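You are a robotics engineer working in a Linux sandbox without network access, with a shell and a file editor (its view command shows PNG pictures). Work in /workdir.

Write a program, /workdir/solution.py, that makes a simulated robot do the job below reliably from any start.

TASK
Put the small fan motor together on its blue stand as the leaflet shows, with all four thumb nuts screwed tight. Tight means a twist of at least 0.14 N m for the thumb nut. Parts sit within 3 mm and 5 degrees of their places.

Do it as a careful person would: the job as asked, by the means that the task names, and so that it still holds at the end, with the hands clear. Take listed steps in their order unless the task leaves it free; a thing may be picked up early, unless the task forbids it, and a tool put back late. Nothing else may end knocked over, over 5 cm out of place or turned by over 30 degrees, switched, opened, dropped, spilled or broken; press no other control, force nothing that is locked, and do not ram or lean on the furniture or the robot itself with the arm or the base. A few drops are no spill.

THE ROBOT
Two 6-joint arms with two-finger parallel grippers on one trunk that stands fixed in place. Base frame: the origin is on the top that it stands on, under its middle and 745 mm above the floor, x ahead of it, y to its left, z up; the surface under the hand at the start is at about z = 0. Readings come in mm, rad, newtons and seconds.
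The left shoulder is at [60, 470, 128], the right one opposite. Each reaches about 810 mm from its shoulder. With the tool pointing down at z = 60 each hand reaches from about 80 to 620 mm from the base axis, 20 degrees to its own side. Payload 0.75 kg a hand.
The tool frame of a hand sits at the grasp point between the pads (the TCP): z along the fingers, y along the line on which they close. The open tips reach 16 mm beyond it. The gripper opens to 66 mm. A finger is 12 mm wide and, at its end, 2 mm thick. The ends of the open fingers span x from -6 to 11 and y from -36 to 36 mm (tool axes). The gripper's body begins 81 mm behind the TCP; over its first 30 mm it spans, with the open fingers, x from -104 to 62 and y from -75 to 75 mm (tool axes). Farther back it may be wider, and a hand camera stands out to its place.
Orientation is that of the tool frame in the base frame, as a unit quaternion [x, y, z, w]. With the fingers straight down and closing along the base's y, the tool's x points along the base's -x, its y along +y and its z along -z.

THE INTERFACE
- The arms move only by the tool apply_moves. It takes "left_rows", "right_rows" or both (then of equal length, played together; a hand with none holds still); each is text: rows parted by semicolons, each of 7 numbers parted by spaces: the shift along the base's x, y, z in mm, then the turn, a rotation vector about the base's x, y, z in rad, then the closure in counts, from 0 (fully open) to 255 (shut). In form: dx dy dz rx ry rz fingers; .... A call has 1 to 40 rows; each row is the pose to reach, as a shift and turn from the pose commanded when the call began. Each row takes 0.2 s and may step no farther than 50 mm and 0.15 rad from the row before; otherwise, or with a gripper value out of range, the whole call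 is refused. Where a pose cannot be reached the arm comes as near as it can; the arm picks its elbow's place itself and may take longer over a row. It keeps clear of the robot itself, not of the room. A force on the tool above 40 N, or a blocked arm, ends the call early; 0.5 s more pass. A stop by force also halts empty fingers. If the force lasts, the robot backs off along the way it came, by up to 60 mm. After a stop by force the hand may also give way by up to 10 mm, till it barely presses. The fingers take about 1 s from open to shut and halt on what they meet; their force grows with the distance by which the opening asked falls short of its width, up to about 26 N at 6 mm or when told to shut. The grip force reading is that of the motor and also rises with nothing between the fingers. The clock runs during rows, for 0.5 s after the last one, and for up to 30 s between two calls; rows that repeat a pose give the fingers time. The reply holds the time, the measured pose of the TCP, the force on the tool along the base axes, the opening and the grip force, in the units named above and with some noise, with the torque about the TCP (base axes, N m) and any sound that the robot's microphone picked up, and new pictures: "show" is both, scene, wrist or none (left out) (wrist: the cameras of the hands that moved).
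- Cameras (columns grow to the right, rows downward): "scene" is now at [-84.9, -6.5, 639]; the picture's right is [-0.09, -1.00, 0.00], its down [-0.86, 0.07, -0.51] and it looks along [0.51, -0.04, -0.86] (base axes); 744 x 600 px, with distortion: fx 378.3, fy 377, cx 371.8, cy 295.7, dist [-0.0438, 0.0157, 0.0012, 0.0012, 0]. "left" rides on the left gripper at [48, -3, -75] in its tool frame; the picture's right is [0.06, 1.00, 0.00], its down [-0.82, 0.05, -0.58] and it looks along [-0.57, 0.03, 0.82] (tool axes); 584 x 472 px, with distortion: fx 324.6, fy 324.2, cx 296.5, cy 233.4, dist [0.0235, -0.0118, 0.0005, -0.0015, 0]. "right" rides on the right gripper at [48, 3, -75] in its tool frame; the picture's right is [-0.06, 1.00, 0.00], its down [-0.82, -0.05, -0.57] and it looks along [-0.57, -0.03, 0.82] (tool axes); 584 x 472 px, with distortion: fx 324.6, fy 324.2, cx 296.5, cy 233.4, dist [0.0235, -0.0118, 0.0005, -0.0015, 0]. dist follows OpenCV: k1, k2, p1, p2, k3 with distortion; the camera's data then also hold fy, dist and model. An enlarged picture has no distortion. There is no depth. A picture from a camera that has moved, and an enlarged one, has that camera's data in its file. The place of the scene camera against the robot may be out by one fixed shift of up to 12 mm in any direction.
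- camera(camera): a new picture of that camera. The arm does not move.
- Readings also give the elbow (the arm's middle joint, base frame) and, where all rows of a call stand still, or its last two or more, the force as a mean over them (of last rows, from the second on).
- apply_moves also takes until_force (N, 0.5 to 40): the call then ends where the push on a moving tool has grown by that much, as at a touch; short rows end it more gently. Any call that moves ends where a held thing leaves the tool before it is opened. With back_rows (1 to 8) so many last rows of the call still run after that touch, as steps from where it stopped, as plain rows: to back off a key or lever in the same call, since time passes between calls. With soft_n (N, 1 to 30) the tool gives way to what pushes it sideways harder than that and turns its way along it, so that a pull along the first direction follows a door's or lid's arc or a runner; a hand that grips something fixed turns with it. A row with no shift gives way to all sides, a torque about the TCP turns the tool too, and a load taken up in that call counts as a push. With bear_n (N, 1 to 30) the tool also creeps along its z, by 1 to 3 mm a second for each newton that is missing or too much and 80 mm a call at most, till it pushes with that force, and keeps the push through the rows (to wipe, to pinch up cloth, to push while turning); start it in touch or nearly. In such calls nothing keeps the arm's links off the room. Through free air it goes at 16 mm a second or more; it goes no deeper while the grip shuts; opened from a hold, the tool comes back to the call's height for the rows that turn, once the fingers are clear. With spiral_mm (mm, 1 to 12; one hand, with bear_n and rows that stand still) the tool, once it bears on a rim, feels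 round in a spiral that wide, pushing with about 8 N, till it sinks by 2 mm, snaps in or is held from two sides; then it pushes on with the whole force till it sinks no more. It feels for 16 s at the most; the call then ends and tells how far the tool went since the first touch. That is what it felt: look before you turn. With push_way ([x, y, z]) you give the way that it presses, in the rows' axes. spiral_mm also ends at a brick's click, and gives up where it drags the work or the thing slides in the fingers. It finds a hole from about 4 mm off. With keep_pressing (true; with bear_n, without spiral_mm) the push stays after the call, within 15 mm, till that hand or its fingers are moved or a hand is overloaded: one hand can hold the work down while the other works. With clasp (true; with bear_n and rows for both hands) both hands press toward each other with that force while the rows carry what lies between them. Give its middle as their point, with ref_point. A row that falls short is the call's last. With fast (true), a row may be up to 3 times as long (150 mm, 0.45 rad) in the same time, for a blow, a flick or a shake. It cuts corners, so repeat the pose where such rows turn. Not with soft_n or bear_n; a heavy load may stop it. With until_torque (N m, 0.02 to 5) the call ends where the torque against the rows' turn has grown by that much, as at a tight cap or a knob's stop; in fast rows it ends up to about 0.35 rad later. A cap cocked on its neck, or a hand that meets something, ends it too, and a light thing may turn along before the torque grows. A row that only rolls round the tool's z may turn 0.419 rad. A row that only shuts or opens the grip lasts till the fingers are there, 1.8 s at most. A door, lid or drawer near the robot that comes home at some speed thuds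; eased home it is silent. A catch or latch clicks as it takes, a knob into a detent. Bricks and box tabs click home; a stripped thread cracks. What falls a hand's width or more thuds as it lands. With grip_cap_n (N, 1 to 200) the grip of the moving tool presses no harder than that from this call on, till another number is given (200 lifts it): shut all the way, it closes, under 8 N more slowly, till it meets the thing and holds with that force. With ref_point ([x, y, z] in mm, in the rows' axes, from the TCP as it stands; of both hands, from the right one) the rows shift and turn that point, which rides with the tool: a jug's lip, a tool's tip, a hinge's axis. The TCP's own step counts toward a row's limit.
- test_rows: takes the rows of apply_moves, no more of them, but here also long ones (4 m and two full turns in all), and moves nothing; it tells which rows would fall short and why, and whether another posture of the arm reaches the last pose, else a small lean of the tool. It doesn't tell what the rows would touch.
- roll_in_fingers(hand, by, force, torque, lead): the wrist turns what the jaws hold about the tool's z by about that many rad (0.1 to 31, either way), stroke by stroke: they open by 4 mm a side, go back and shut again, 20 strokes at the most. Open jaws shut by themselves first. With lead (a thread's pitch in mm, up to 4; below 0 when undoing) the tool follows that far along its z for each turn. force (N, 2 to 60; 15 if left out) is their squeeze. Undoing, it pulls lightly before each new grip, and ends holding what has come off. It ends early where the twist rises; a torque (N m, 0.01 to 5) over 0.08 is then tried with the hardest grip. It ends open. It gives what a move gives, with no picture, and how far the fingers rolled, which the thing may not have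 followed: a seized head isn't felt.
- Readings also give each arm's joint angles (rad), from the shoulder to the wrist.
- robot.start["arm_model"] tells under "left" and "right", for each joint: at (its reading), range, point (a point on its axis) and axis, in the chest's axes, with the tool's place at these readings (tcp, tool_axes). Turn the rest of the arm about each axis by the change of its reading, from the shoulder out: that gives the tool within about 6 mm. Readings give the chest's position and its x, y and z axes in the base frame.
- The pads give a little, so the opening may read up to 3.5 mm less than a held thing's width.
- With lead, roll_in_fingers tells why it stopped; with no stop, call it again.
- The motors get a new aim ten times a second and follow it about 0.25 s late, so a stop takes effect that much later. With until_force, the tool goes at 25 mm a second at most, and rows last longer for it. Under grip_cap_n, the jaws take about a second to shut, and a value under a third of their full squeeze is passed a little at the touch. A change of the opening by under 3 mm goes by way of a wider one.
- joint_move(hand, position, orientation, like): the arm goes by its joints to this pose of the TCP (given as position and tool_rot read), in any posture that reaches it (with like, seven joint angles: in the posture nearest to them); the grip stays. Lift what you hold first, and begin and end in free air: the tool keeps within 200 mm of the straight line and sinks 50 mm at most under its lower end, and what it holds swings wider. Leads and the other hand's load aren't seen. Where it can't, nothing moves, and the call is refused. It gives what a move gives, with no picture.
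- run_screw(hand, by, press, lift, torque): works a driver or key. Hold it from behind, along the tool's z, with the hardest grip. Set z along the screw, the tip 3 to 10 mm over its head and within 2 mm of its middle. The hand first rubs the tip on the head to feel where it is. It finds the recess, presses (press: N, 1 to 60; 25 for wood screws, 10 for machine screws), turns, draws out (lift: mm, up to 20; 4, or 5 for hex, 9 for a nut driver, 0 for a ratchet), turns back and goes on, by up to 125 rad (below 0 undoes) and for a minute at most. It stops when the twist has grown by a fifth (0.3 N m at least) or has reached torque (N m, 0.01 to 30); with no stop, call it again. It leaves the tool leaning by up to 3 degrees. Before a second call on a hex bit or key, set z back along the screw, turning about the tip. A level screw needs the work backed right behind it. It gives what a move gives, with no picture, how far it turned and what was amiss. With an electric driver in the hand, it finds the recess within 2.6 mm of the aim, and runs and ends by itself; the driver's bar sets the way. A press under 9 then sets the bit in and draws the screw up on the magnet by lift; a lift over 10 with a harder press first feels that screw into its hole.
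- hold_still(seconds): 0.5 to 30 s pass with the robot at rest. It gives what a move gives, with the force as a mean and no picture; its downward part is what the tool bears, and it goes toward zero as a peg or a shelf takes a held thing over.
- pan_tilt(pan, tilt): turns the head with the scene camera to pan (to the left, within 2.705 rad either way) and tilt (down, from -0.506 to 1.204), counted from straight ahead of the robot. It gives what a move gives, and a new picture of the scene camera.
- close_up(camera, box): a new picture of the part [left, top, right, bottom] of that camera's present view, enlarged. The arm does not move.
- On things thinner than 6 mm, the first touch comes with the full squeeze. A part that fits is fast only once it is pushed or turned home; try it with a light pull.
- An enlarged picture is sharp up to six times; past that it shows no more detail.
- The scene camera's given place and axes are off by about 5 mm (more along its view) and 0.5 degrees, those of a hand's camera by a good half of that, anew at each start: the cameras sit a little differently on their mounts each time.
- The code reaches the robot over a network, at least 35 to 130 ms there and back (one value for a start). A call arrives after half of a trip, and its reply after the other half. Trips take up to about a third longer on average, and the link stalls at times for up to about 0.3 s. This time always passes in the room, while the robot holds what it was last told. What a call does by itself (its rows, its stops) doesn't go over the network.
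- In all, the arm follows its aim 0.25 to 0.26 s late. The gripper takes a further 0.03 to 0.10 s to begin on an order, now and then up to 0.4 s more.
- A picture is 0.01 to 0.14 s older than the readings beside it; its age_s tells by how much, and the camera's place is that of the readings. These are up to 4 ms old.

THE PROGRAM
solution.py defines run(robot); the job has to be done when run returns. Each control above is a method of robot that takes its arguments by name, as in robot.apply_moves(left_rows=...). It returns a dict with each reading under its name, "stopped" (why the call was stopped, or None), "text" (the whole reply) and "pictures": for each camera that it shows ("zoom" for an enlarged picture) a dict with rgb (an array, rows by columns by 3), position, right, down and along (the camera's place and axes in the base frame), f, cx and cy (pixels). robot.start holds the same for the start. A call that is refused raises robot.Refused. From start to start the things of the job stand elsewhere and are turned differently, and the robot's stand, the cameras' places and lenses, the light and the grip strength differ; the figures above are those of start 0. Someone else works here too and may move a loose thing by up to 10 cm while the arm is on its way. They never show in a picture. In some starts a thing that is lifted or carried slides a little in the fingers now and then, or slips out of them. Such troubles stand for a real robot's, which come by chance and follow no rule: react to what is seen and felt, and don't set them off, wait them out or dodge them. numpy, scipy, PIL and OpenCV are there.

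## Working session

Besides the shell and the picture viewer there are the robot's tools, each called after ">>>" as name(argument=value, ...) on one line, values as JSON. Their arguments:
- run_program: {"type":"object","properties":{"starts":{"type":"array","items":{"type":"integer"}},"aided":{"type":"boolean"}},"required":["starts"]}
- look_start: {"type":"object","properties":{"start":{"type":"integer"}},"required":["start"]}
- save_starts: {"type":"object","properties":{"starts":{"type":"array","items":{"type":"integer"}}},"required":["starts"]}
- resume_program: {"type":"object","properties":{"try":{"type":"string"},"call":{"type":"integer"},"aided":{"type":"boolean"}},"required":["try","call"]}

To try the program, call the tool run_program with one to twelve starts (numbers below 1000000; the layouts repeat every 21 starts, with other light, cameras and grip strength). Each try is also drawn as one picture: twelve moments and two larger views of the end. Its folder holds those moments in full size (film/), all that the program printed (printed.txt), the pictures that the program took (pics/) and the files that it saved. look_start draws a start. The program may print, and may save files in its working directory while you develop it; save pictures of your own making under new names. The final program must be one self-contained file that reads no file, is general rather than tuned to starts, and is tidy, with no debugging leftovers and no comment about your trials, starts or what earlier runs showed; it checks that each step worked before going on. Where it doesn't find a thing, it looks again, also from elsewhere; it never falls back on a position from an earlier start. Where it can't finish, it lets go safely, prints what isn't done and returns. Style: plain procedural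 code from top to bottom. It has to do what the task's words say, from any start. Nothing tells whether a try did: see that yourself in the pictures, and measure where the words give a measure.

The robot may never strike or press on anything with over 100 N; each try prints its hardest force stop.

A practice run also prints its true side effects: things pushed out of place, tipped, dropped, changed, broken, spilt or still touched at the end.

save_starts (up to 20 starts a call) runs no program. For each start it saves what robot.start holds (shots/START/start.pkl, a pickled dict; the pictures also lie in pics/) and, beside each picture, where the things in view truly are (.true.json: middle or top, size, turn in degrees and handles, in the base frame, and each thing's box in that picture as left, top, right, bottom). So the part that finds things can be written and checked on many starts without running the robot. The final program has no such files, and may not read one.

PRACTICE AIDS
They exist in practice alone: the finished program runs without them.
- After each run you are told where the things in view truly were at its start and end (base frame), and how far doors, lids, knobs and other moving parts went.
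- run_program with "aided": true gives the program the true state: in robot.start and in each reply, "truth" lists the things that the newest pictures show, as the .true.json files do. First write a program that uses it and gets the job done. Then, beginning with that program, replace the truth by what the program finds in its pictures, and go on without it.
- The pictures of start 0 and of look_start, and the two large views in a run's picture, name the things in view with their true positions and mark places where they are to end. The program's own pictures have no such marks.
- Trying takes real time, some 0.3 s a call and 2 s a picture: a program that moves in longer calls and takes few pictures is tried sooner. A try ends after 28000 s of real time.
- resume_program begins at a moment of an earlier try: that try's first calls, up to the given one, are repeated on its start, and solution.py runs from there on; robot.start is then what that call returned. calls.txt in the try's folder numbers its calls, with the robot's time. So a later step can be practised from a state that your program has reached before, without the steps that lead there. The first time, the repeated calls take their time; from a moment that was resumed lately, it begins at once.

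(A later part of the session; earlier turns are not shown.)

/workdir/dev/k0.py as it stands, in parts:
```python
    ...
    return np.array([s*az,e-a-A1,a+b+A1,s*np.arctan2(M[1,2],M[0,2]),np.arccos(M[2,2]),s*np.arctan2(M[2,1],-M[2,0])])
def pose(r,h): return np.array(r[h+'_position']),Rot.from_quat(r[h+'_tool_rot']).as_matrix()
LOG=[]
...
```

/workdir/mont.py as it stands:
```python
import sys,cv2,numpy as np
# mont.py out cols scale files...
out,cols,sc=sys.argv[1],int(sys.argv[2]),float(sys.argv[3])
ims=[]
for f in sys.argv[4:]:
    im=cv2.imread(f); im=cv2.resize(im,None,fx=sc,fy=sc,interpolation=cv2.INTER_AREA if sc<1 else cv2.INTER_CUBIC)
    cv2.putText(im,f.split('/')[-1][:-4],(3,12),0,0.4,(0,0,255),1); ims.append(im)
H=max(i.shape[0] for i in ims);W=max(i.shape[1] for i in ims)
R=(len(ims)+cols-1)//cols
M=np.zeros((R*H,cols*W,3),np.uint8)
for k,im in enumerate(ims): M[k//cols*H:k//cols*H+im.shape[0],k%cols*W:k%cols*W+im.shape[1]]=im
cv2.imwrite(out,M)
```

View /workdir/view/a.png

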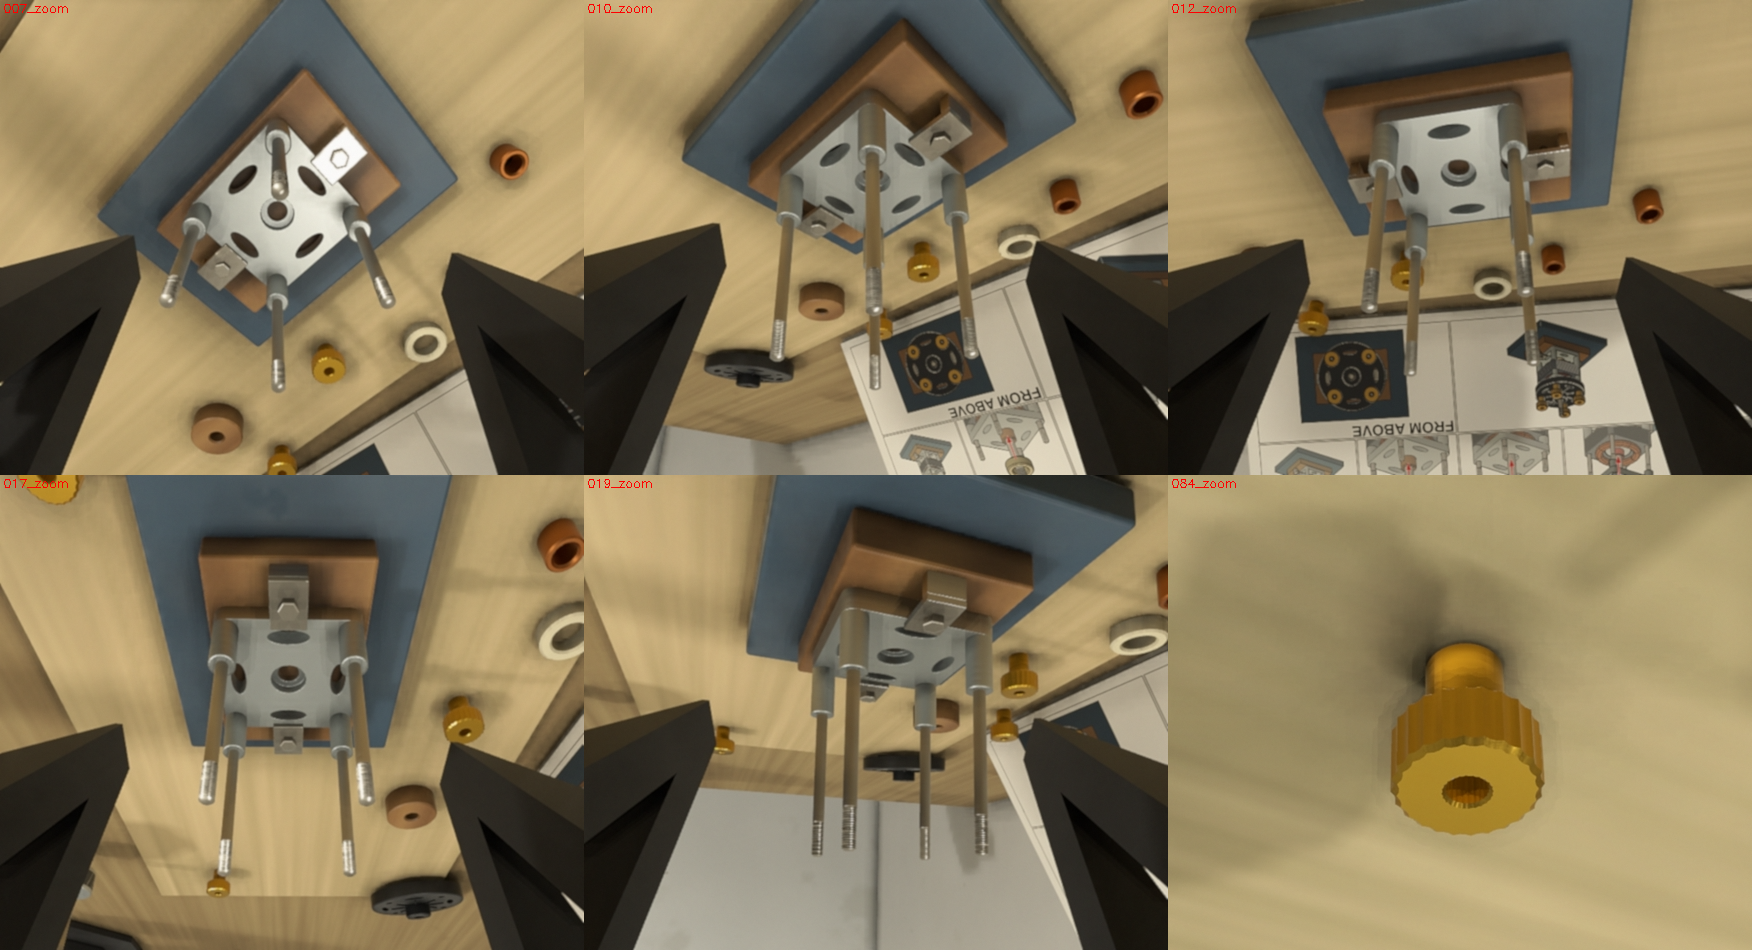

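View /workdir/view/b.png

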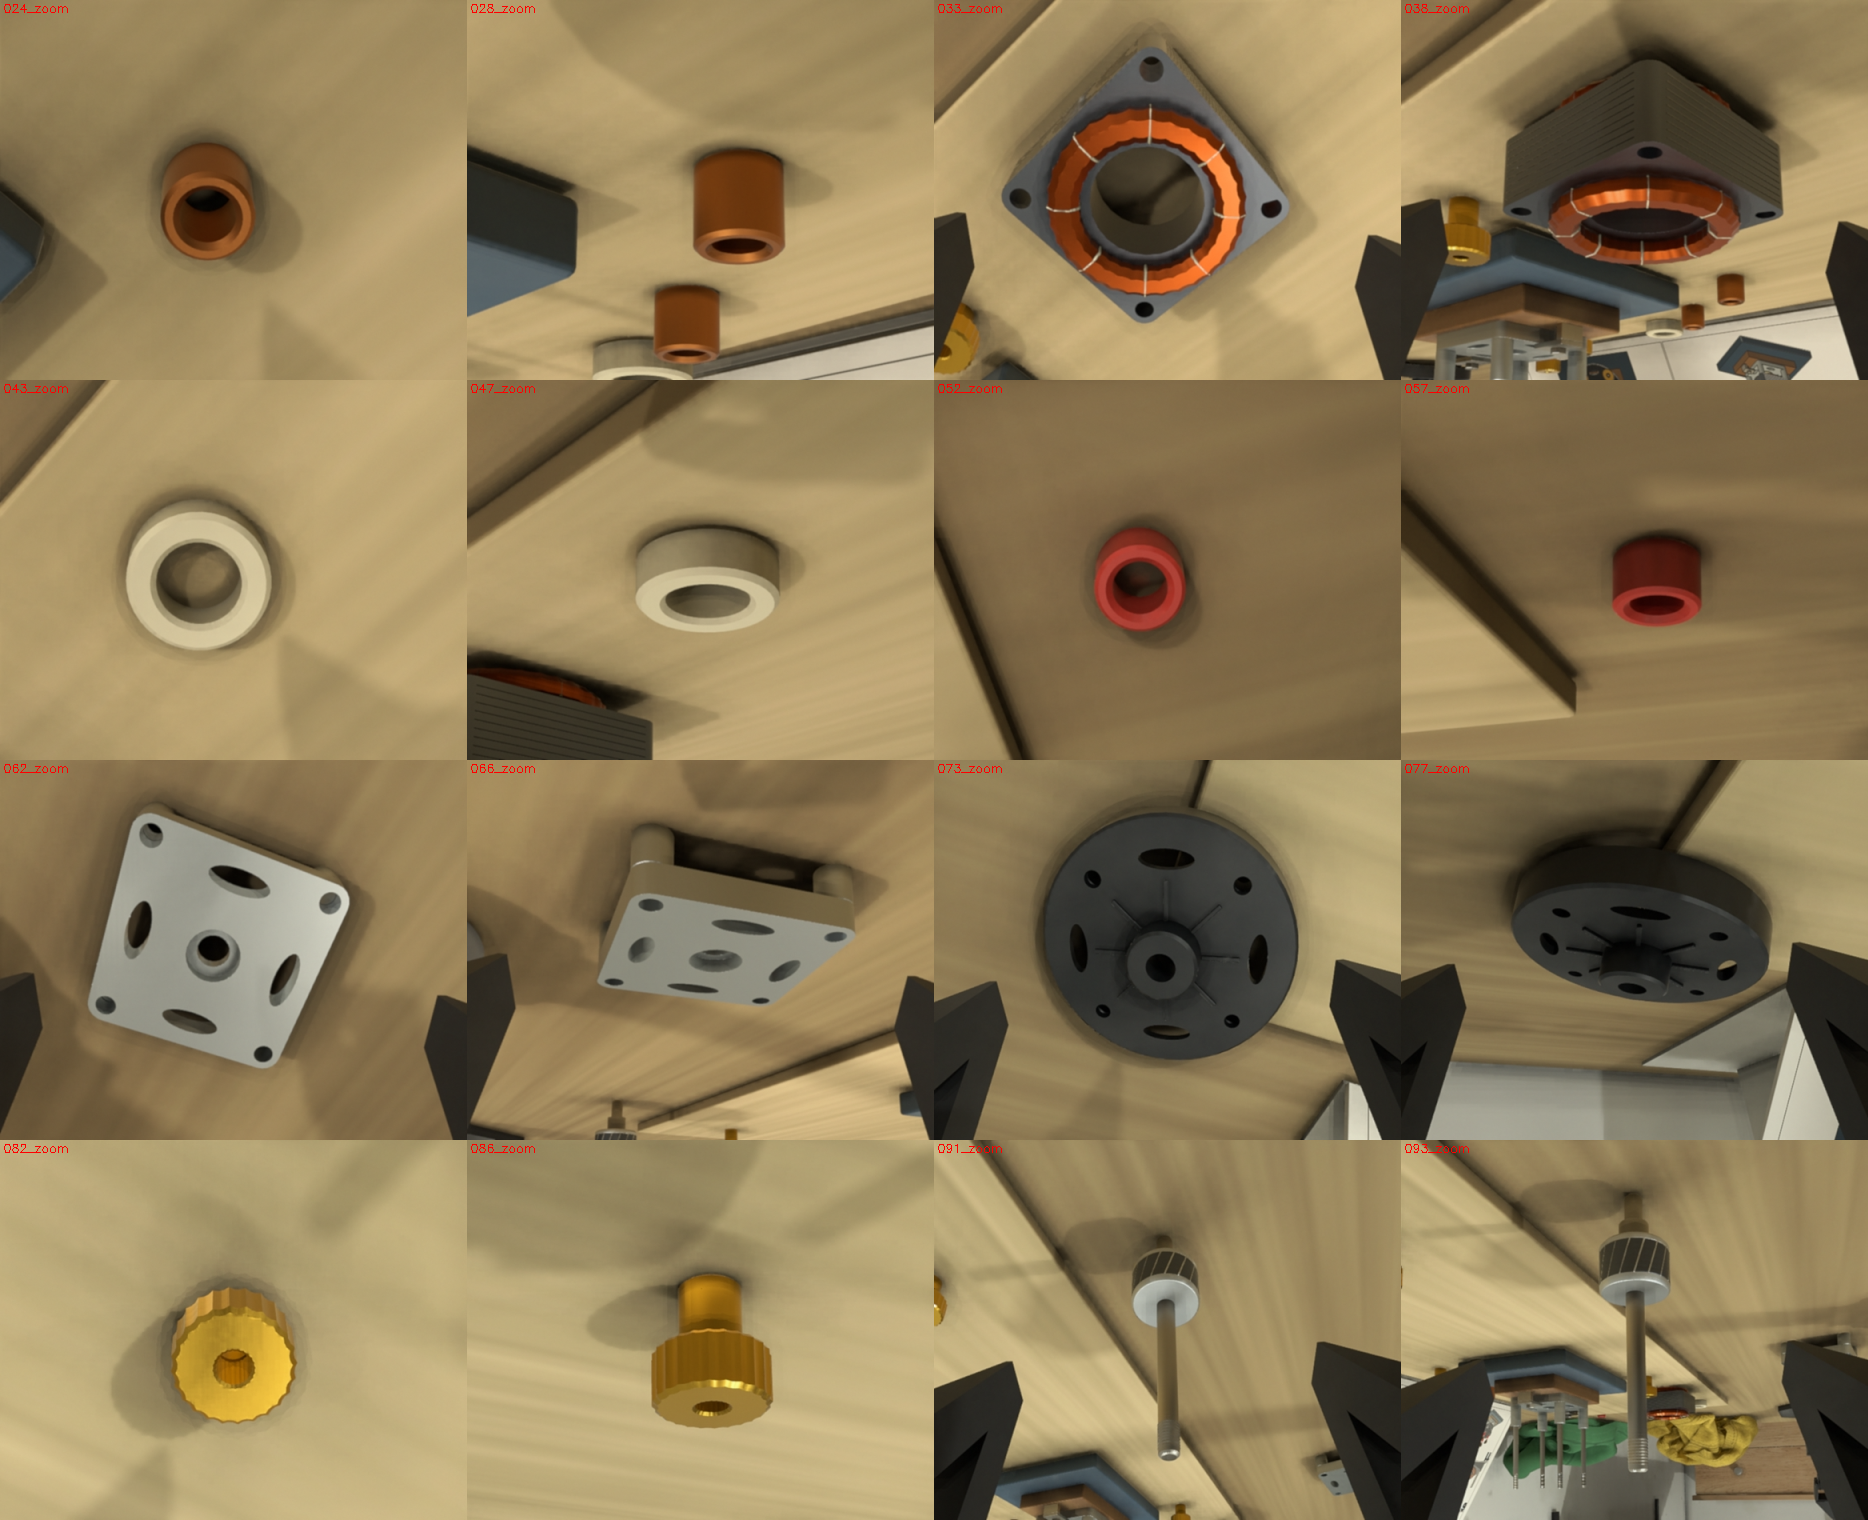

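```bash
cd /workdir && mkdir -p src && cat > src/a_base.py <<'E'
"""Puts the small fan motor together on its stand. Lengths are in mm and angles in rad."""
import itertools

import cv2
import numpy as np
from scipy.spatial.transform import Rotation

DEG = np.pi / 180
EX, EY, EZ = np.eye(3)


# ---------------------------------------------------------------- poses (4 x 4 matrices)

def norm(v):
    return float(np.linalg.norm(v))


def unit(v):
    return v / (np.linalg.norm(v, axis=-1, keepdims=True) + 1e-12)


def wrap(angle, period=2 * np.pi):
    return (angle + period / 2) % period - period / 2


def rot(vector):
    return cv2.Rodrigues(np.array(vector, float))[0]


def rotvec(R):
    return Rotation.from_matrix(R[:3, :3]).as_rotvec()


def frame(p=(0, 0, 0), R=np.eye(3)):
    T = np.eye(4)
    T[:3, :3], T[:3, 3] = R, p
    return T


def inv(T):
    return frame(-T[:3, :3].T @ T[:3, 3], T[:3, :3].T)


def carry(T, points):
    return np.asarray(points, float) @ T[:3, :3].T + T[:3, 3]


def shifted(T, step):
    return frame(step) @ T


def turned(T, vector, about):
    R = rot(vector)
    return frame(about - R @ about, R) @ T


def swing(a, b):
    """The shortest rotation vector that takes direction a to direction b."""
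    axis = np.cross(a, b)
    return unit(axis) * np.arctan2(norm(axis), a @ b)


def lean(T):
    return float(np.arccos(np.clip(T[2, 2], -1, 1)))


def heading(T):
    R = rot(swing(T[:3, 2], EZ)) @ T[:3, :3]
    return float(np.arctan2(R[1, 0], R[0, 0]))


def between(A, B, share):
    return frame(A[:3, 3] + share * (B[:3, 3] - A[:3, 3]), rot(share * rotvec(B @ inv(A))) @ A[:3, :3])


E
cat > src/b_shapes.py <<'E'
# ---------------------------------------------------------------- shapes
# A shape has creases (point, tangent, two face normals, bevel, weight), round uprights whose
# outline depends on the view (x, y, radius, foot, top, side) and convex solids (planes).

SIDES = 12
AROUND = np.array([[np.cos(a), np.sin(a), 0] for a in np.arange(SIDES) * 2 * np.pi / SIDES])


def creases(P, T, N1, N2, bevel, weight):
    columns = [np.broadcast_to(v, P.shape) for v in (P, T, N1, N2)]
    return np.column_stack(columns + [np.full(len(P), bevel), np.full(len(P), weight)])


def block(hx, hy, corner, z0, z1, x=0.0, y=0.0, bevel=0.3, step=2.0, rims=(1, 1), sides=True):
    """An upright prism on a rectangle with rounded corners; rims are the weights of foot and top."""
    P, N, uprights = [], [], []
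    signs = [(1, 1), (-1, 1), (-1, -1), (1, -1)]
    centres = [np.array([x + sx * (hx - corner), y + sy * (hy - corner), 0]) for sx, sy in signs]
    for k in range(4):
        count = int(corner * np.pi / 2 / step + 0.55)
        for a in (k + (np.arange(count) + 0.5) / max(count, 1)) * np.pi / 2:
            N.append([np.cos(a), np.sin(a), 0])
            P.append(centres[k])
        side = centres[(k + 1) % 4] - centres[k]
        count = int(norm(side) / step + 0.55)
        for share in (np.arange(count) + 0.5) / max(count, 1):
            N.append([np.cos((k + 1) * np.pi / 2), np.sin((k + 1) * np.pi / 2), 0])
            P.append(centres[k] + share * side)
        if sides and hx > corner:
            uprights.append([*centres[k][:2], corner, z0 + bevel, z1 - bevel, *signs[k], step])
    if sides and hx <= corner:
        uprights.append([x, y, corner, z0 + bevel, z1 - bevel, 0, 0, step])
    N = np.array(N)
    P = np.array(P) + (corner - bevel) * N
    edges = [creases(P + (z - up * bevel) * EZ, np.cross(EZ, N), N, up * EZ, bevel, weight)
             for z, up, weight in ((z0, -1, rims[0]), (z1, 1, rims[1])) if weight]
    reach = np.abs(AROUND[:, :2]) @ [hx - corner, hy - corner] + 0.966 * corner + AROUND[:, :2] @ [x, y]
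    planes = np.vstack([np.column_stack([AROUND, reach]), [[0, 0, 1, z1], [0, 0, -1, -z0]]])
    planes[:, 3] -= 0.15 + 0.4 * bevel
    return {"creases": edges, "uprights": uprights, "solids": [planes]}


def rod(r, z0, z1, x=0.0, y=0.0, **options):
    return block(r, r, r, z0, z1, x, y, **options)


def hole(r, z, x=0.0, y=0.0, ry=None, up=1, step=1.0, weight=1.0):
    """The rim of a round or oval opening in a level face."""
    ry = ry or r
    count = 4 * int((r + ry) * np.pi / 4 / step + 0.55)
    a = (np.arange(count) + 0.5) * 2 * np.pi / count
    P = np.column_stack([x + r * np.cos(a), y + ry * np.sin(a), z + 0 * a])
    T = unit(np.column_stack([-r * np.sin(a), ry * np.cos(a), 0 * a]))
    return {"creases": [creases(P, T, up * EZ, up * EZ, 0.0, weight)], "uprights": [], "solids": []}


def join(*shapes):
    return {key: [item for shape in shapes for item in shape[key]] for key in ("creases", "uprights", "solids")}


def placed_solids(shape, T):
    return [np.column_stack([s[:, :3] @ T[:3, :3].T, s[:, 3] + s[:, :3] @ T[:3, :3].T @ T[:3, 3]])
            for s in shape["solids"]]


def moved(shape, step):
    x, y, z = step
    return {"creases": [c + np.r_[step, np.zeros(11)] for c in shape["creases"]],
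            "uprights": [np.add(u, [x, y, 0, z, z, 0, 0, 0]) for u in shape["uprights"]],
            "solids": placed_solids(shape, frame(step))}


def hidden(P, eye, solids):
    """Which of the points have a solid between them and the eye."""
    out = np.zeros(len(P), bool)
    for s in solids:
        room = s[:, 3:] - s[:, :3] @ P.T
        rate = room - (s[:, 3] - s[:, :3] @ eye)[:, None]
        t = room / np.where(np.abs(rate) < 1e-9, 1e-9, rate)
        out |= np.where(rate < -1e-9, t, 0).max(0).clip(0) < np.where(rate >= -1e-9, t, 1).min(0).clip(max=1)
    return out


def outline(shape, eye):
    """Points, tangents and weights of a shape's edges as seen from the eye, all in its own axes."""
    c = np.vstack(shape["creases"])
    P, T, N1, N2, bevel, weight = c[:, :3], c[:, 3:6], c[:, 6:9], c[:, 9:12], c[:, 12], c[:, 13]
    sight = unit(eye - P)
    a, b = (N1 * sight).sum(1), (N2 * sight).sum(1)
    both = (a > 0) & (b > 0)
    out = unit(np.where(both[:, None], N1 + N2, N1 * np.abs(b)[:, None] + N2 * np.abs(a)[:, None]))
    points, tangents = [P + bevel[:, None] * out], [T]
    weights = [weight * (np.maximum(a, b) > 0.12) * np.where(both & (bevel > 0.15), 0.35, 1.0)]
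    for x, y, r, z0, z1, sx, sy, step in shape["uprights"]:
        towards = np.arctan2(eye[1] - y, eye[0] - x)
        spread = np.arccos(min(1.0, r / (np.hypot(eye[0] - x, eye[1] - y) + 1e-9)))
        count = int((z1 - z0) / step + 1.05)
        z = z0 + (np.arange(count) + 0.5) * (z1 - z0) / count
        for angle in (towards - spread, towards + spread):
            nx, ny = np.cos(angle), np.sin(angle)
            points.append(np.column_stack([x + r * nx + 0 * z, y + r * ny + 0 * z, z]))
            tangents.append(np.tile(EZ, (count, 1)))
            weights.append(np.full(count, float(spread > 0.5 and nx * sx >= 0 and ny * sy >= 0)))
    return np.vstack(points), np.vstack(tangents), np.concatenate(weights)


E
cat > src/d_fit.py <<'E'
# ---------------------------------------------------------------- fitting shapes to pictures

def make_view(picture, pose=None):
    """A picture with its camera; pose replaces the camera's given place where it is known better."""
    given = frame(picture["position"], np.column_stack([picture[k] for k in ("right", "down", "along")]))
    given[:3, :3] = Rotation.from_matrix(given[:3, :3]).as_matrix()
    rgb = np.ascontiguousarray(picture["rgb"])
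    return {"rgb": rgb, "image": cv2.GaussianBlur(100 * np.log(rgb.astype(np.float32) + 25), (0, 0), 0.8),
            "f": picture["f"], "c": np.array([picture["cx"], picture["cy"]], float),
            "given": given, "pose": given if pose is None else pose, "screens": []}


def project(view, points):
    local = carry(inv(view["pose"]), points)
    return view["c"] + view["f"] * local[..., :2] / np.maximum(local[..., 2:], 1.0)


def ray(view, pixel):
    d = (np.asarray(pixel, float) - view["c"]) / view["f"]
    return unit(np.concatenate([d, np.ones(d.shape[:-1] + (1,))], -1) @ view["pose"][:3, :3].T)


def at_height(view, pixel, z):
    d = ray(view, pixel)
    return view["pose"][:3, 3] + d * ((z - view["pose"][2, 3]) / np.minimum(d[..., 2:], -1e-3))


def in_picture(view, uv, margin=3):
    height, width = view["rgb"].shape[:2]
    return (uv >= margin).all(-1) & (uv[..., 0] < width - margin) & (uv[..., 1] < height - margin)


def seen_edges(shape, T, view):
    """Those edge points of a shape at pose T that the view can show, in the shape's axes."""
    eye = view["pose"][:3, 3]
    own_eye = carry(inv(T), eye)
    P, tangent, weight = outline(shape, own_eye)
    keep = np.flatnonzero((weight > 0) & in_picture(view, project(view, carry(T, P))))
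    keep = keep[~hidden(P[keep], own_eye, shape["solids"])]
    keep = keep[~hidden(carry(T, P[keep]), eye, view["screens"])]
    return P[keep], tangent[keep], weight[keep]


def drawn(view, T, P, tangent):
    """Pixels of edge points and the directions across the edges."""
    uv = project(view, carry(T, P))
    along = unit(project(view, carry(T, P + 0.1 * tangent)) - uv)
    return uv, along[:, ::-1] * [1, -1]


def sample(image, uv):
    return cv2.remap(image, uv.astype(np.float32), None, cv2.INTER_LINEAR, borderMode=cv2.BORDER_REPLICATE)


def nearest_edges(view, uv, across, reach):
    """For each pixel, the signed distance to the most likely edge across it, and that edge's clarity."""
    steps = np.arange(-int(reach) - 3, int(reach) + 4)
    line = uv[:, None] + steps[None, :, None] * across[:, None]
    along = across[:, None, ::-1] * [1, -1]
    left, middle, right = (sample(view["image"], line + k * along) for k in (-1.5, 0, 1.5))
    profile = (left + middle + right) / 3
    slope = np.linalg.norm(profile[:, 2:] - profile[:, :-2], axis=2) / 2
    askew = np.linalg.norm(right - left, axis=2)[:, 2:-2] / 3
    before, peak, after = slope[:, :-2], slope[:, 1:-1], slope[:, 2:]
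    clarity = np.clip(peak - 1.5 * askew - 0.4, 0, None)
    clarity = clarity / (clarity + 5) * ((peak >= before) & (peak > after))
    best = np.argmax(clarity * np.exp(-(steps[2:-2] / reach) ** 2), 1)
    before, peak, after, clarity = (v[np.arange(len(uv)), best] for v in (before, peak, after, clarity))
    fine = 0.5 * (after - before) / np.maximum(2 * peak - before - after, 1e-6)
    return steps[2:-2][best] + fine.clip(-0.5, 0.5), clarity


def edge_rates(view, points, across, about):
    """Pixels that edge points move across their edges for a shift and for a turn about a point."""
    local = carry(inv(view["pose"]), points)
    slant = -(across * local[:, :2]).sum(1) / local[:, 2]
    rate = (np.column_stack([across, slant]) * (view["f"] / local[:, 2:])) @ view["pose"][:3, :3].T
    return np.hstack([rate, np.cross(points - about, rate)])


def belief(T, shift, turn, about=None, axes=np.eye(3)):
    """What is expected of a pose: T, give or take so much shift and turn along and about the axes."""
    scale = np.concatenate([np.broadcast_to(shift, 3), np.broadcast_to(turn, 3)])
    return {"pose": T, "point": carry(inv(T), T[:3, 3] if about is None else about),
            "root": np.kron(np.eye(2), axes.T) / scale[:, None]}


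def fit(shape, T, views, expected, reaches=(8, 5, 3, 2, 1.5)):
    """Moves a shape until its edges lie on those of the pictures. Gives its pose and how well they agree."""
    agreement = 0.0
    for reach in reaches:
        found = []
        for view in views:
            P, tangent, weight = seen_edges(shape, T, view)
            if len(P) > 5:
                uv, across = drawn(view, T, P, tangent)
                scale = view["f"] / norm(carry(T, P.mean(0)) - view["pose"][:3, 3])
                blur = max(1.0, 0.17 * scale)
                gap, clarity = nearest_edges(view, uv, across, reach * blur)
                found.append((view, P, across, uv + gap[:, None] * across, weight, clarity, blur))
        if not found:
            return T, 0.0
        for _ in range(4):
            about = carry(T, expected["point"])
            off = np.r_[about - carry(expected["pose"], expected["point"]), rotvec(T @ inv(expected["pose"]))]
            H = expected["root"].T @ expected["root"]
            g = -H @ off
            hits = total = 0.0
            for view, P, across, target, weight, clarity, blur in found:
                points = carry(T, P)
                miss = ((target - project(view, points)) * across).sum(1) / blur
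                J = edge_rates(view, points, across, about) / blur
                w = weight * clarity / (1 + (miss / (0.5 * reach)) ** 2) ** 2 / (0.6 * reach) ** 2
                H, g = H + J.T @ (J * w[:, None]), g + J.T @ (w * miss)
                hits += (weight * np.minimum(1, 4 * clarity) * np.exp(-(miss / 1.3) ** 2)).sum()
                total += weight.sum()
            step = np.linalg.solve(H, g)
            T = shifted(turned(T, step[3:], about), step[:3])
            agreement = hits / (total + 8)
    return T, float(agreement)


def slope_maps(view, shrink):
    """The clarity of edges in eight directions, in a picture made smaller by the factor."""
    if ("slopes", shrink) not in view:
        image = cv2.resize(view["image"], None, fx=1 / shrink, fy=1 / shrink, interpolation=cv2.INTER_AREA)
        gx, gy = (cv2.Sobel(image, -1, *order) / 8 for order in ((1, 0), (0, 1)))
        xx, xy, yy = (gx * gx).sum(2), (gx * gy).sum(2), (gy * gy).sum(2)
        angles = np.arange(8) * np.pi / 8
        slopes = np.array([np.sqrt(np.abs(xx * c * c + 2 * xy * c * s + yy * s * s))
                           for c, s in zip(np.cos(angles), np.sin(angles))], np.float32)
        clear = (slopes - 1.5 * np.roll(slopes, 4, 0) - 0.5).clip(0)
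        view["slopes", shrink] = np.array([cv2.GaussianBlur(c / (c + 6), (0, 0), 1.0) for c in clear])
    return view["slopes", shrink]


def slide(shape, T, view, reach, shrink=2):
    """Searches across the line of sight, up to reach mm, for the place where the shape's edges show best."""
    P, tangent, weight = seen_edges(shape, T, view)
    if len(P) < 10:
        return T, 0.0
    thin = slice(None, None, len(P) // 500 + 1)
    uv, across = drawn(view, T, P[thin], tangent[thin])
    eye = view["pose"][:3, 3]
    n = int(reach * view["f"] / norm(carry(T, P.mean(0)) - eye) / shrink) + 1
    maps = np.pad(slope_maps(view, shrink), ((0, 0), (n, n + 2), (n, n + 2)))
    way = np.round(np.arctan2(across[:, 1], across[:, 0]) * 8 / np.pi).astype(int) % 8
    score = np.zeros((2 * n + 1, 2 * n + 1), np.float32)
    for (u, v), k, w in zip(((uv + 0.5) / shrink).astype(int), way, weight[thin]):
        score += w * maps[k, v:v + 2 * n + 1, u:u + 2 * n + 1]
    dv, du = np.unravel_index(np.argmax(score), score.shape)
    middle = uv.mean(0)
    turn = swing(ray(view, middle), ray(view, middle + shrink * np.array([du - n, dv - n])))
    return turned(T, turn, eye), float(score.max() / weight[thin].sum())


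E
cat > dev/dims.py <<'E'
import sys,pickle
for f in ('a_base','b_shapes','d_fit'): exec(open(f'/workdir/src/{f}.py').read())
C4=[(1,1),(-1,1),(-1,-1),(1,-1)]
def vents(at,a,b,z): return [hole(b,z,x=s*at,ry=a) for s in (1,-1)]+[hole(a,z,y=s*at,ry=b) for s in (1,-1)]
def stand(bz=12,wx=38,wy=48,wz=24,pz=32,post=52,pr=5,sr=2.4,top=118,pit=23,va=20,vl=8,vw=3,pk=7.5,cx=8,cy0=26,cy1=46,cz=35,cor=6,hw=29):
    return join(block(55,70,1,0,bz,bevel=1,step=3,rims=(.3,1)),block(wx,wy,1,bz,wz,bevel=1,step=3,rims=(.3,1)),block(hw,hw,cor,wz,pz,bevel=0.1,rims=(.3,1)),
      *vents(va,vl,vw,pz),hole(pk,pz),*[rod(pr,pz,post,a*pit,b*pit,rims=(0,1),step=1.5) for a,b in C4],*[rod(sr,post,top,a*pit,b*pit,rims=(0,1),bevel=1.2,step=1.5) for a,b in C4],
      *[block(cx,(cy1-cy0)/2,.5,pz,cz,0,s*(cy0+cy1)/2) for s in (1,-1)])
def tube(R,H): 
    def f(h=H,ri=R*0.63,dz=0.8,bev=0.6): return join(rod(R,0,h,bevel=bev,step=0.8),hole(ri,h-dz*0,step=.8,weight=.01))
    return f
def stator(z0=6,z1=28,cor=6,pit=23,hr=2.8,wr=25,wz=33,bev=2.5,bore=16): return join(block(29,29,cor,z0,z1,bevel=.1),*[hole(hr,z1,a*pit,b*pit) for a,b in C4],rod(wr,z1,wz,bevel=bev,rims=(0,.5),sides=False))
def bell(z0=10,z1=18,cor=6,pit=23,hr=2.8,va=20,vl=8,vw=3,pk=7.5,pr=5): return join(block(29,29,cor,z0,z1,bevel=.1),*[hole(hr,z1,a*pit,b*pit) for a,b in C4],*vents(va,vl,vw,z1),hole(pk,z1),*[rod(pr,0,z0,a*pit,b*pit,rims=(1,0),step=1.5) for a,b in C4])
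def cover(z0=0.01,z1=14,hub=11,pit=23,hr=2.8,va=30,vl=9,vw=3,bore=5): return join(rod(44,z0,z1,bevel=.6),rod(hub,z1,26,bevel=.6,step=1,rims=(0,1)),hole(bore,26),*[hole(hr,z1,a*pit,b*pit) for a,b in C4],*vents(va,vl,vw,z1))
def nut(z0=0.01,nr=5.5,z1=12,hr=3.2): return join(rod(nr,z0,z1,step=.8,rims=(1,0)),rod(9.8,z1,22,bevel=.6,step=.8),hole(hr,22,step=.6))
def rotor(z0=0.01,a=14,cr=6,b=22,c=46,sr=4,top=118): return join(rod(sr,z0,a,bevel=1,step=1,rims=(1,0)),rod(cr,a,b,step=1,rims=(1,0)),rod(15,b,c,bevel=1,step=1),rod(sr,c,top,bevel=1,step=1,rims=(0,1)))
M=dict(stand=stand,bush=tube(7,14),ring=tube(13,9),spacer=tube(7,9),stator=stator,bell=bell,cover=cover,nut=nut,rotor=rotor)
P0=dict(stand=([353,20,9],0),bush=([421,113,9],0),ring=([261,268,9],0),spacer=([452,359,0],0),stator=([278,175,9],3),bell=([101,72,0],11),cover=([479,-285,6],-72),nut=([292,-235,9],0),rotor=([178,-207,0],0))
def overlay(v,shape,T,k=2,im=None,col=(0,255,0)):
    if im is None: im=cv2.resize(v['rgb'][:,:,::-1],None,fx=k,fy=k,interpolation=cv2.INTER_CUBIC)
    P,t,w=seen_edges(shape,T,v)
    for (u,vv),ww in zip(project(v,carry(T,P)),w): cv2.circle(im,(int(round((u+.5)*k-.5)),int(round((vv+.5)*k-.5))),1 if k>1.5 else 0,col if ww>.6 else (255,255,0),-1)
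    return im
if __name__=='__main__':
  import inspect
  V=pickle.load(open('/workdir/runs/006_start0/views.pkl','rb'))
  for name in sys.argv[1:]:
    f=M[name]; par={k:p.default for k,p in inspect.signature(f).parameters.items()}; p0=dict(par)
    views=[make_view(v[2]) for v in V if v[0]==name]
    T0=frame(P0[name][0],rot(EZ*P0[name][1]*DEG))
    if name=='cover': T0=turned(T0,unit(np.array([1,1.2,0]))*10*DEG,T0[:3,3])
    sh=f(**par); Ts=[]
    for v in views:
        best=None
        for a in (-4,0,4):
          for dd in (-8,0,8):
            T,s=slide(sh,shifted(turned(T0,v['pose'][:3,2]*a*DEG,T0[:3,3]),v['pose'][:3,2]*dd),v,25,4)
            T,s=fit(sh,T,[v],belief(T,20,.15),(14,10,8,5,3,2,1.5))
            if best is None or s>best[1]: best=T,s
        Ts.append(best[0])
    keys=list(par)
    for it,reach in enumerate((8,8,6,6,4,4,3,3,2,2,2,2)):
        sh=f(**par); shs=[f(**{**par,k:par[k]+1e-5}) for k in keys]
        n=len(keys)+6*len(views); H=np.eye(n)*1e-3; g=np.zeros(n)
        H[:len(keys),:len(keys)]+=np.eye(len(keys))*1
        for i,(v,T) in enumerate(zip(views,Ts)):
            eye=carry(inv(T),v['pose'][:3,3]); P,t,w=outline(sh,eye)
            keep=(w>0)&in_picture(v,project(v,carry(T,P)))&~hidden(P,eye,sh['solids'])
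            uv,ac=drawn(v,T,P[keep],t[keep]); rr=reach*max(1,.17*v['f']/norm(eye))
            gap,cl=nearest_edges(v,uv,ac,rr); Jp=edge_rates(v,carry(T,P[keep]),ac,T[:3,3])
            J=np.zeros((keep.sum(),n)); J[:,len(keys)+6*i:len(keys)+6*i+6]=Jp
            for j,s2 in enumerate(shs): J[:,j]=(((outline(s2,eye)[0]-P)[keep]@T[:3,:3].T)*Jp[:,:3]).sum(1)/1e-5
            ww=w[keep]*cl/(1+(gap/(.6*rr))**2)**2
            H+=J.T@(J*ww[:,None]); g+=J.T@(ww*gap)
        d=np.linalg.solve(H,g)
        for j,k in enumerate(keys): par[k]+=d[j]
        for i in range(len(views)):
            s=d[len(keys)+6*i:][:6]; Ts[i]=shifted(turned(Ts[i],s[3:],Ts[i][:3,3]),s[:3])
    sd=np.sqrt(np.diag(np.linalg.inv(H)))*.5
    print(name,' '.join('%s=%.2f(%.2f)'%(k,par[k],s) for k,s in zip(keys,sd)))
    sh=f(**par)
    for i,(v,T) in enumerate(zip(views,Ts)):
        T,s=fit(sh,T,[v],belief(T,20,.1),(2,1.5))
        print('  ',round(s,2),np.round(T[:3,3]-T0[:3,3],1),np.round(rotvec(T@inv(T0))/DEG,1))
        cv2.imwrite(f'/workdir/view/o_{name}{i}.png',overlay(v,sh,T))
E
time python3 dev/dims.py stand bush ring spacer stator bell cover nut rotor; python3 mont.py view/a.png 2 0.8 view/o_stand[0234].png
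```

```text
stand bz=13.63(0.13) wx=39.02(0.05) wy=48.17(0.04) wz=28.34(0.13) pz=36.08(0.13) post=56.12(0.14) pr=4.99(0.01) sr=2.27(0.01) top=124.60(0.17) pit=24.15(0.01) va=21.12(0.01) vl=7.95(0.02) vw=2.99(0.02) pk=7.35(0.02) cx=7.05(0.02) cy0=26.16(0.04) cy1=46.36(0.04) cz=38.68(0.13) cor=5.44(0.15) hw=29.30(0.02)
   0.75 [-4.8 -6.3 -1.1] [-1.2  1.8  1.6]
   0.75 [-2.1 -3.6 -0.5] [-1.5  2.1  2.2]
   0.72 [-3.2 -1.5 -4.2] [-1.4  2.   1.8]
   0.76 [-3.4 -7.3  4.5] [-1.4  1.8  2.3]
   0.76 [ 5.2 -0.7  4.8] [-1.3  1.8  3. ]
bush h=13.63(0.07) ri=3.87(0.18) dz=0.80(0.50) bev=0.28(0.07)
   0.66 [-1.3 -5.4 -4.9] [ 0.7  2.5 -0.6]
   0.78 [0.4 0.1 1.6] [-1.6  1.3  0. ]
   0.82 [3.6 4.4 2.6] [-3.3 -0.5  3.9]
ring h=9.48(0.07) ri=7.46(0.11) dz=0.80(0.50) bev=1.57(0.09)
   0.71 [-2.9 -6.1 -2.1] [-5.  -2.8 -0.9]
   0.74 [-0.5 -2.8  0.3] [-0.1  2.6  1.3]
   0.73 [ 1.8 -0.3  1.4] [-0.6  2.8  1.1]
spacer h=8.83(0.06) ri=4.28(0.14) dz=0.80(0.50) bev=0.15(0.08)
   0.72 [ 3.5 -5.1 -7.4] [1.2 0.9 3.1]
   0.82 [ 4.2 -0.4 -1.4] [-2.8 -1.5  0.1]
   0.85 [4.4 2.4 0.4] [-2.8 -1.7  2.2]
stator z0=7.35(0.29) z1=27.44(0.29) cor=5.45(0.06) pit=23.98(0.01) hr=2.70(0.01) wr=25.73(0.05) wz=32.20(0.29) bev=-0.79(0.21) bore=16.00(0.50)
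   0.83 [-3.8 -5.2 -2.4] [-1.5  1.3  2.3]
   0.84 [-1.9 -1.7 -1.9] [-1.6  1.8  2.3]
   0.8 [-0.8  2.6 -3. ] [-1.3  2.1  2.1]
bell z0=9.96(0.05) z1=18.03(0.05) cor=5.24(0.06) pit=23.91(0.01) hr=2.70(0.01) va=20.94(0.01) vl=8.06(0.02) vw=3.02(0.01) pk=7.32(0.01) pr=4.99(0.02)
   0.91 [-5.8 -2.3 -2.3] [-0.3  1.8  2.3]
   0.88 [-2.7  1.1 -2.9] [-0.3  2.2  2.3]
   0.91 [ 1.   4.9 -4.7] [0.2 2.2 2.3]
cover z0=1.13(0.04) z1=14.33(0.02) hub=11.36(0.02) pit=24.16(0.02) hr=2.68(0.01) va=31.21(0.01) vl=8.72(0.02) vw=3.03(0.01) bore=4.82(0.02)
   0.81 [ 2.7  2.8 -5.5] [ 2.5 -3.8 -1.9]
   0.77 [ 4.8  4.4 -3.2] [ 3.3 -3.7 -1.7]
   0.78 [ 5.8  5.8 -1. ] [ 3.9 -3.6 -1.4]
nut z0=1.06(0.04) nr=5.13(0.02) z1=12.84(0.03) hr=3.33(0.01)
   0.67 [ 2.3  1.4 -2.4] [-0.7  2.7  3.3]
   0.71 [1.9 1.8 0.6] [-1.1  2.5 -1.5]
   0.75 [-0.1  2.5  2.5] [ 0.   2.1 -5.1]
rotor z0=0.00(0.26) a=13.77(0.24) cr=6.39(0.07) b=24.53(0.23) c=44.59(0.23) sr=3.94(0.01) top=117.13(0.28)
   0.71 [ 3.8  8.  -7.5] [-0.   0.4  1.2]
   0.8 [ 2.   8.7 -3.3] [0.5 1.1 2. ]
real	0m21.726s
user	0m24.978s
sys	0m0.328s
```

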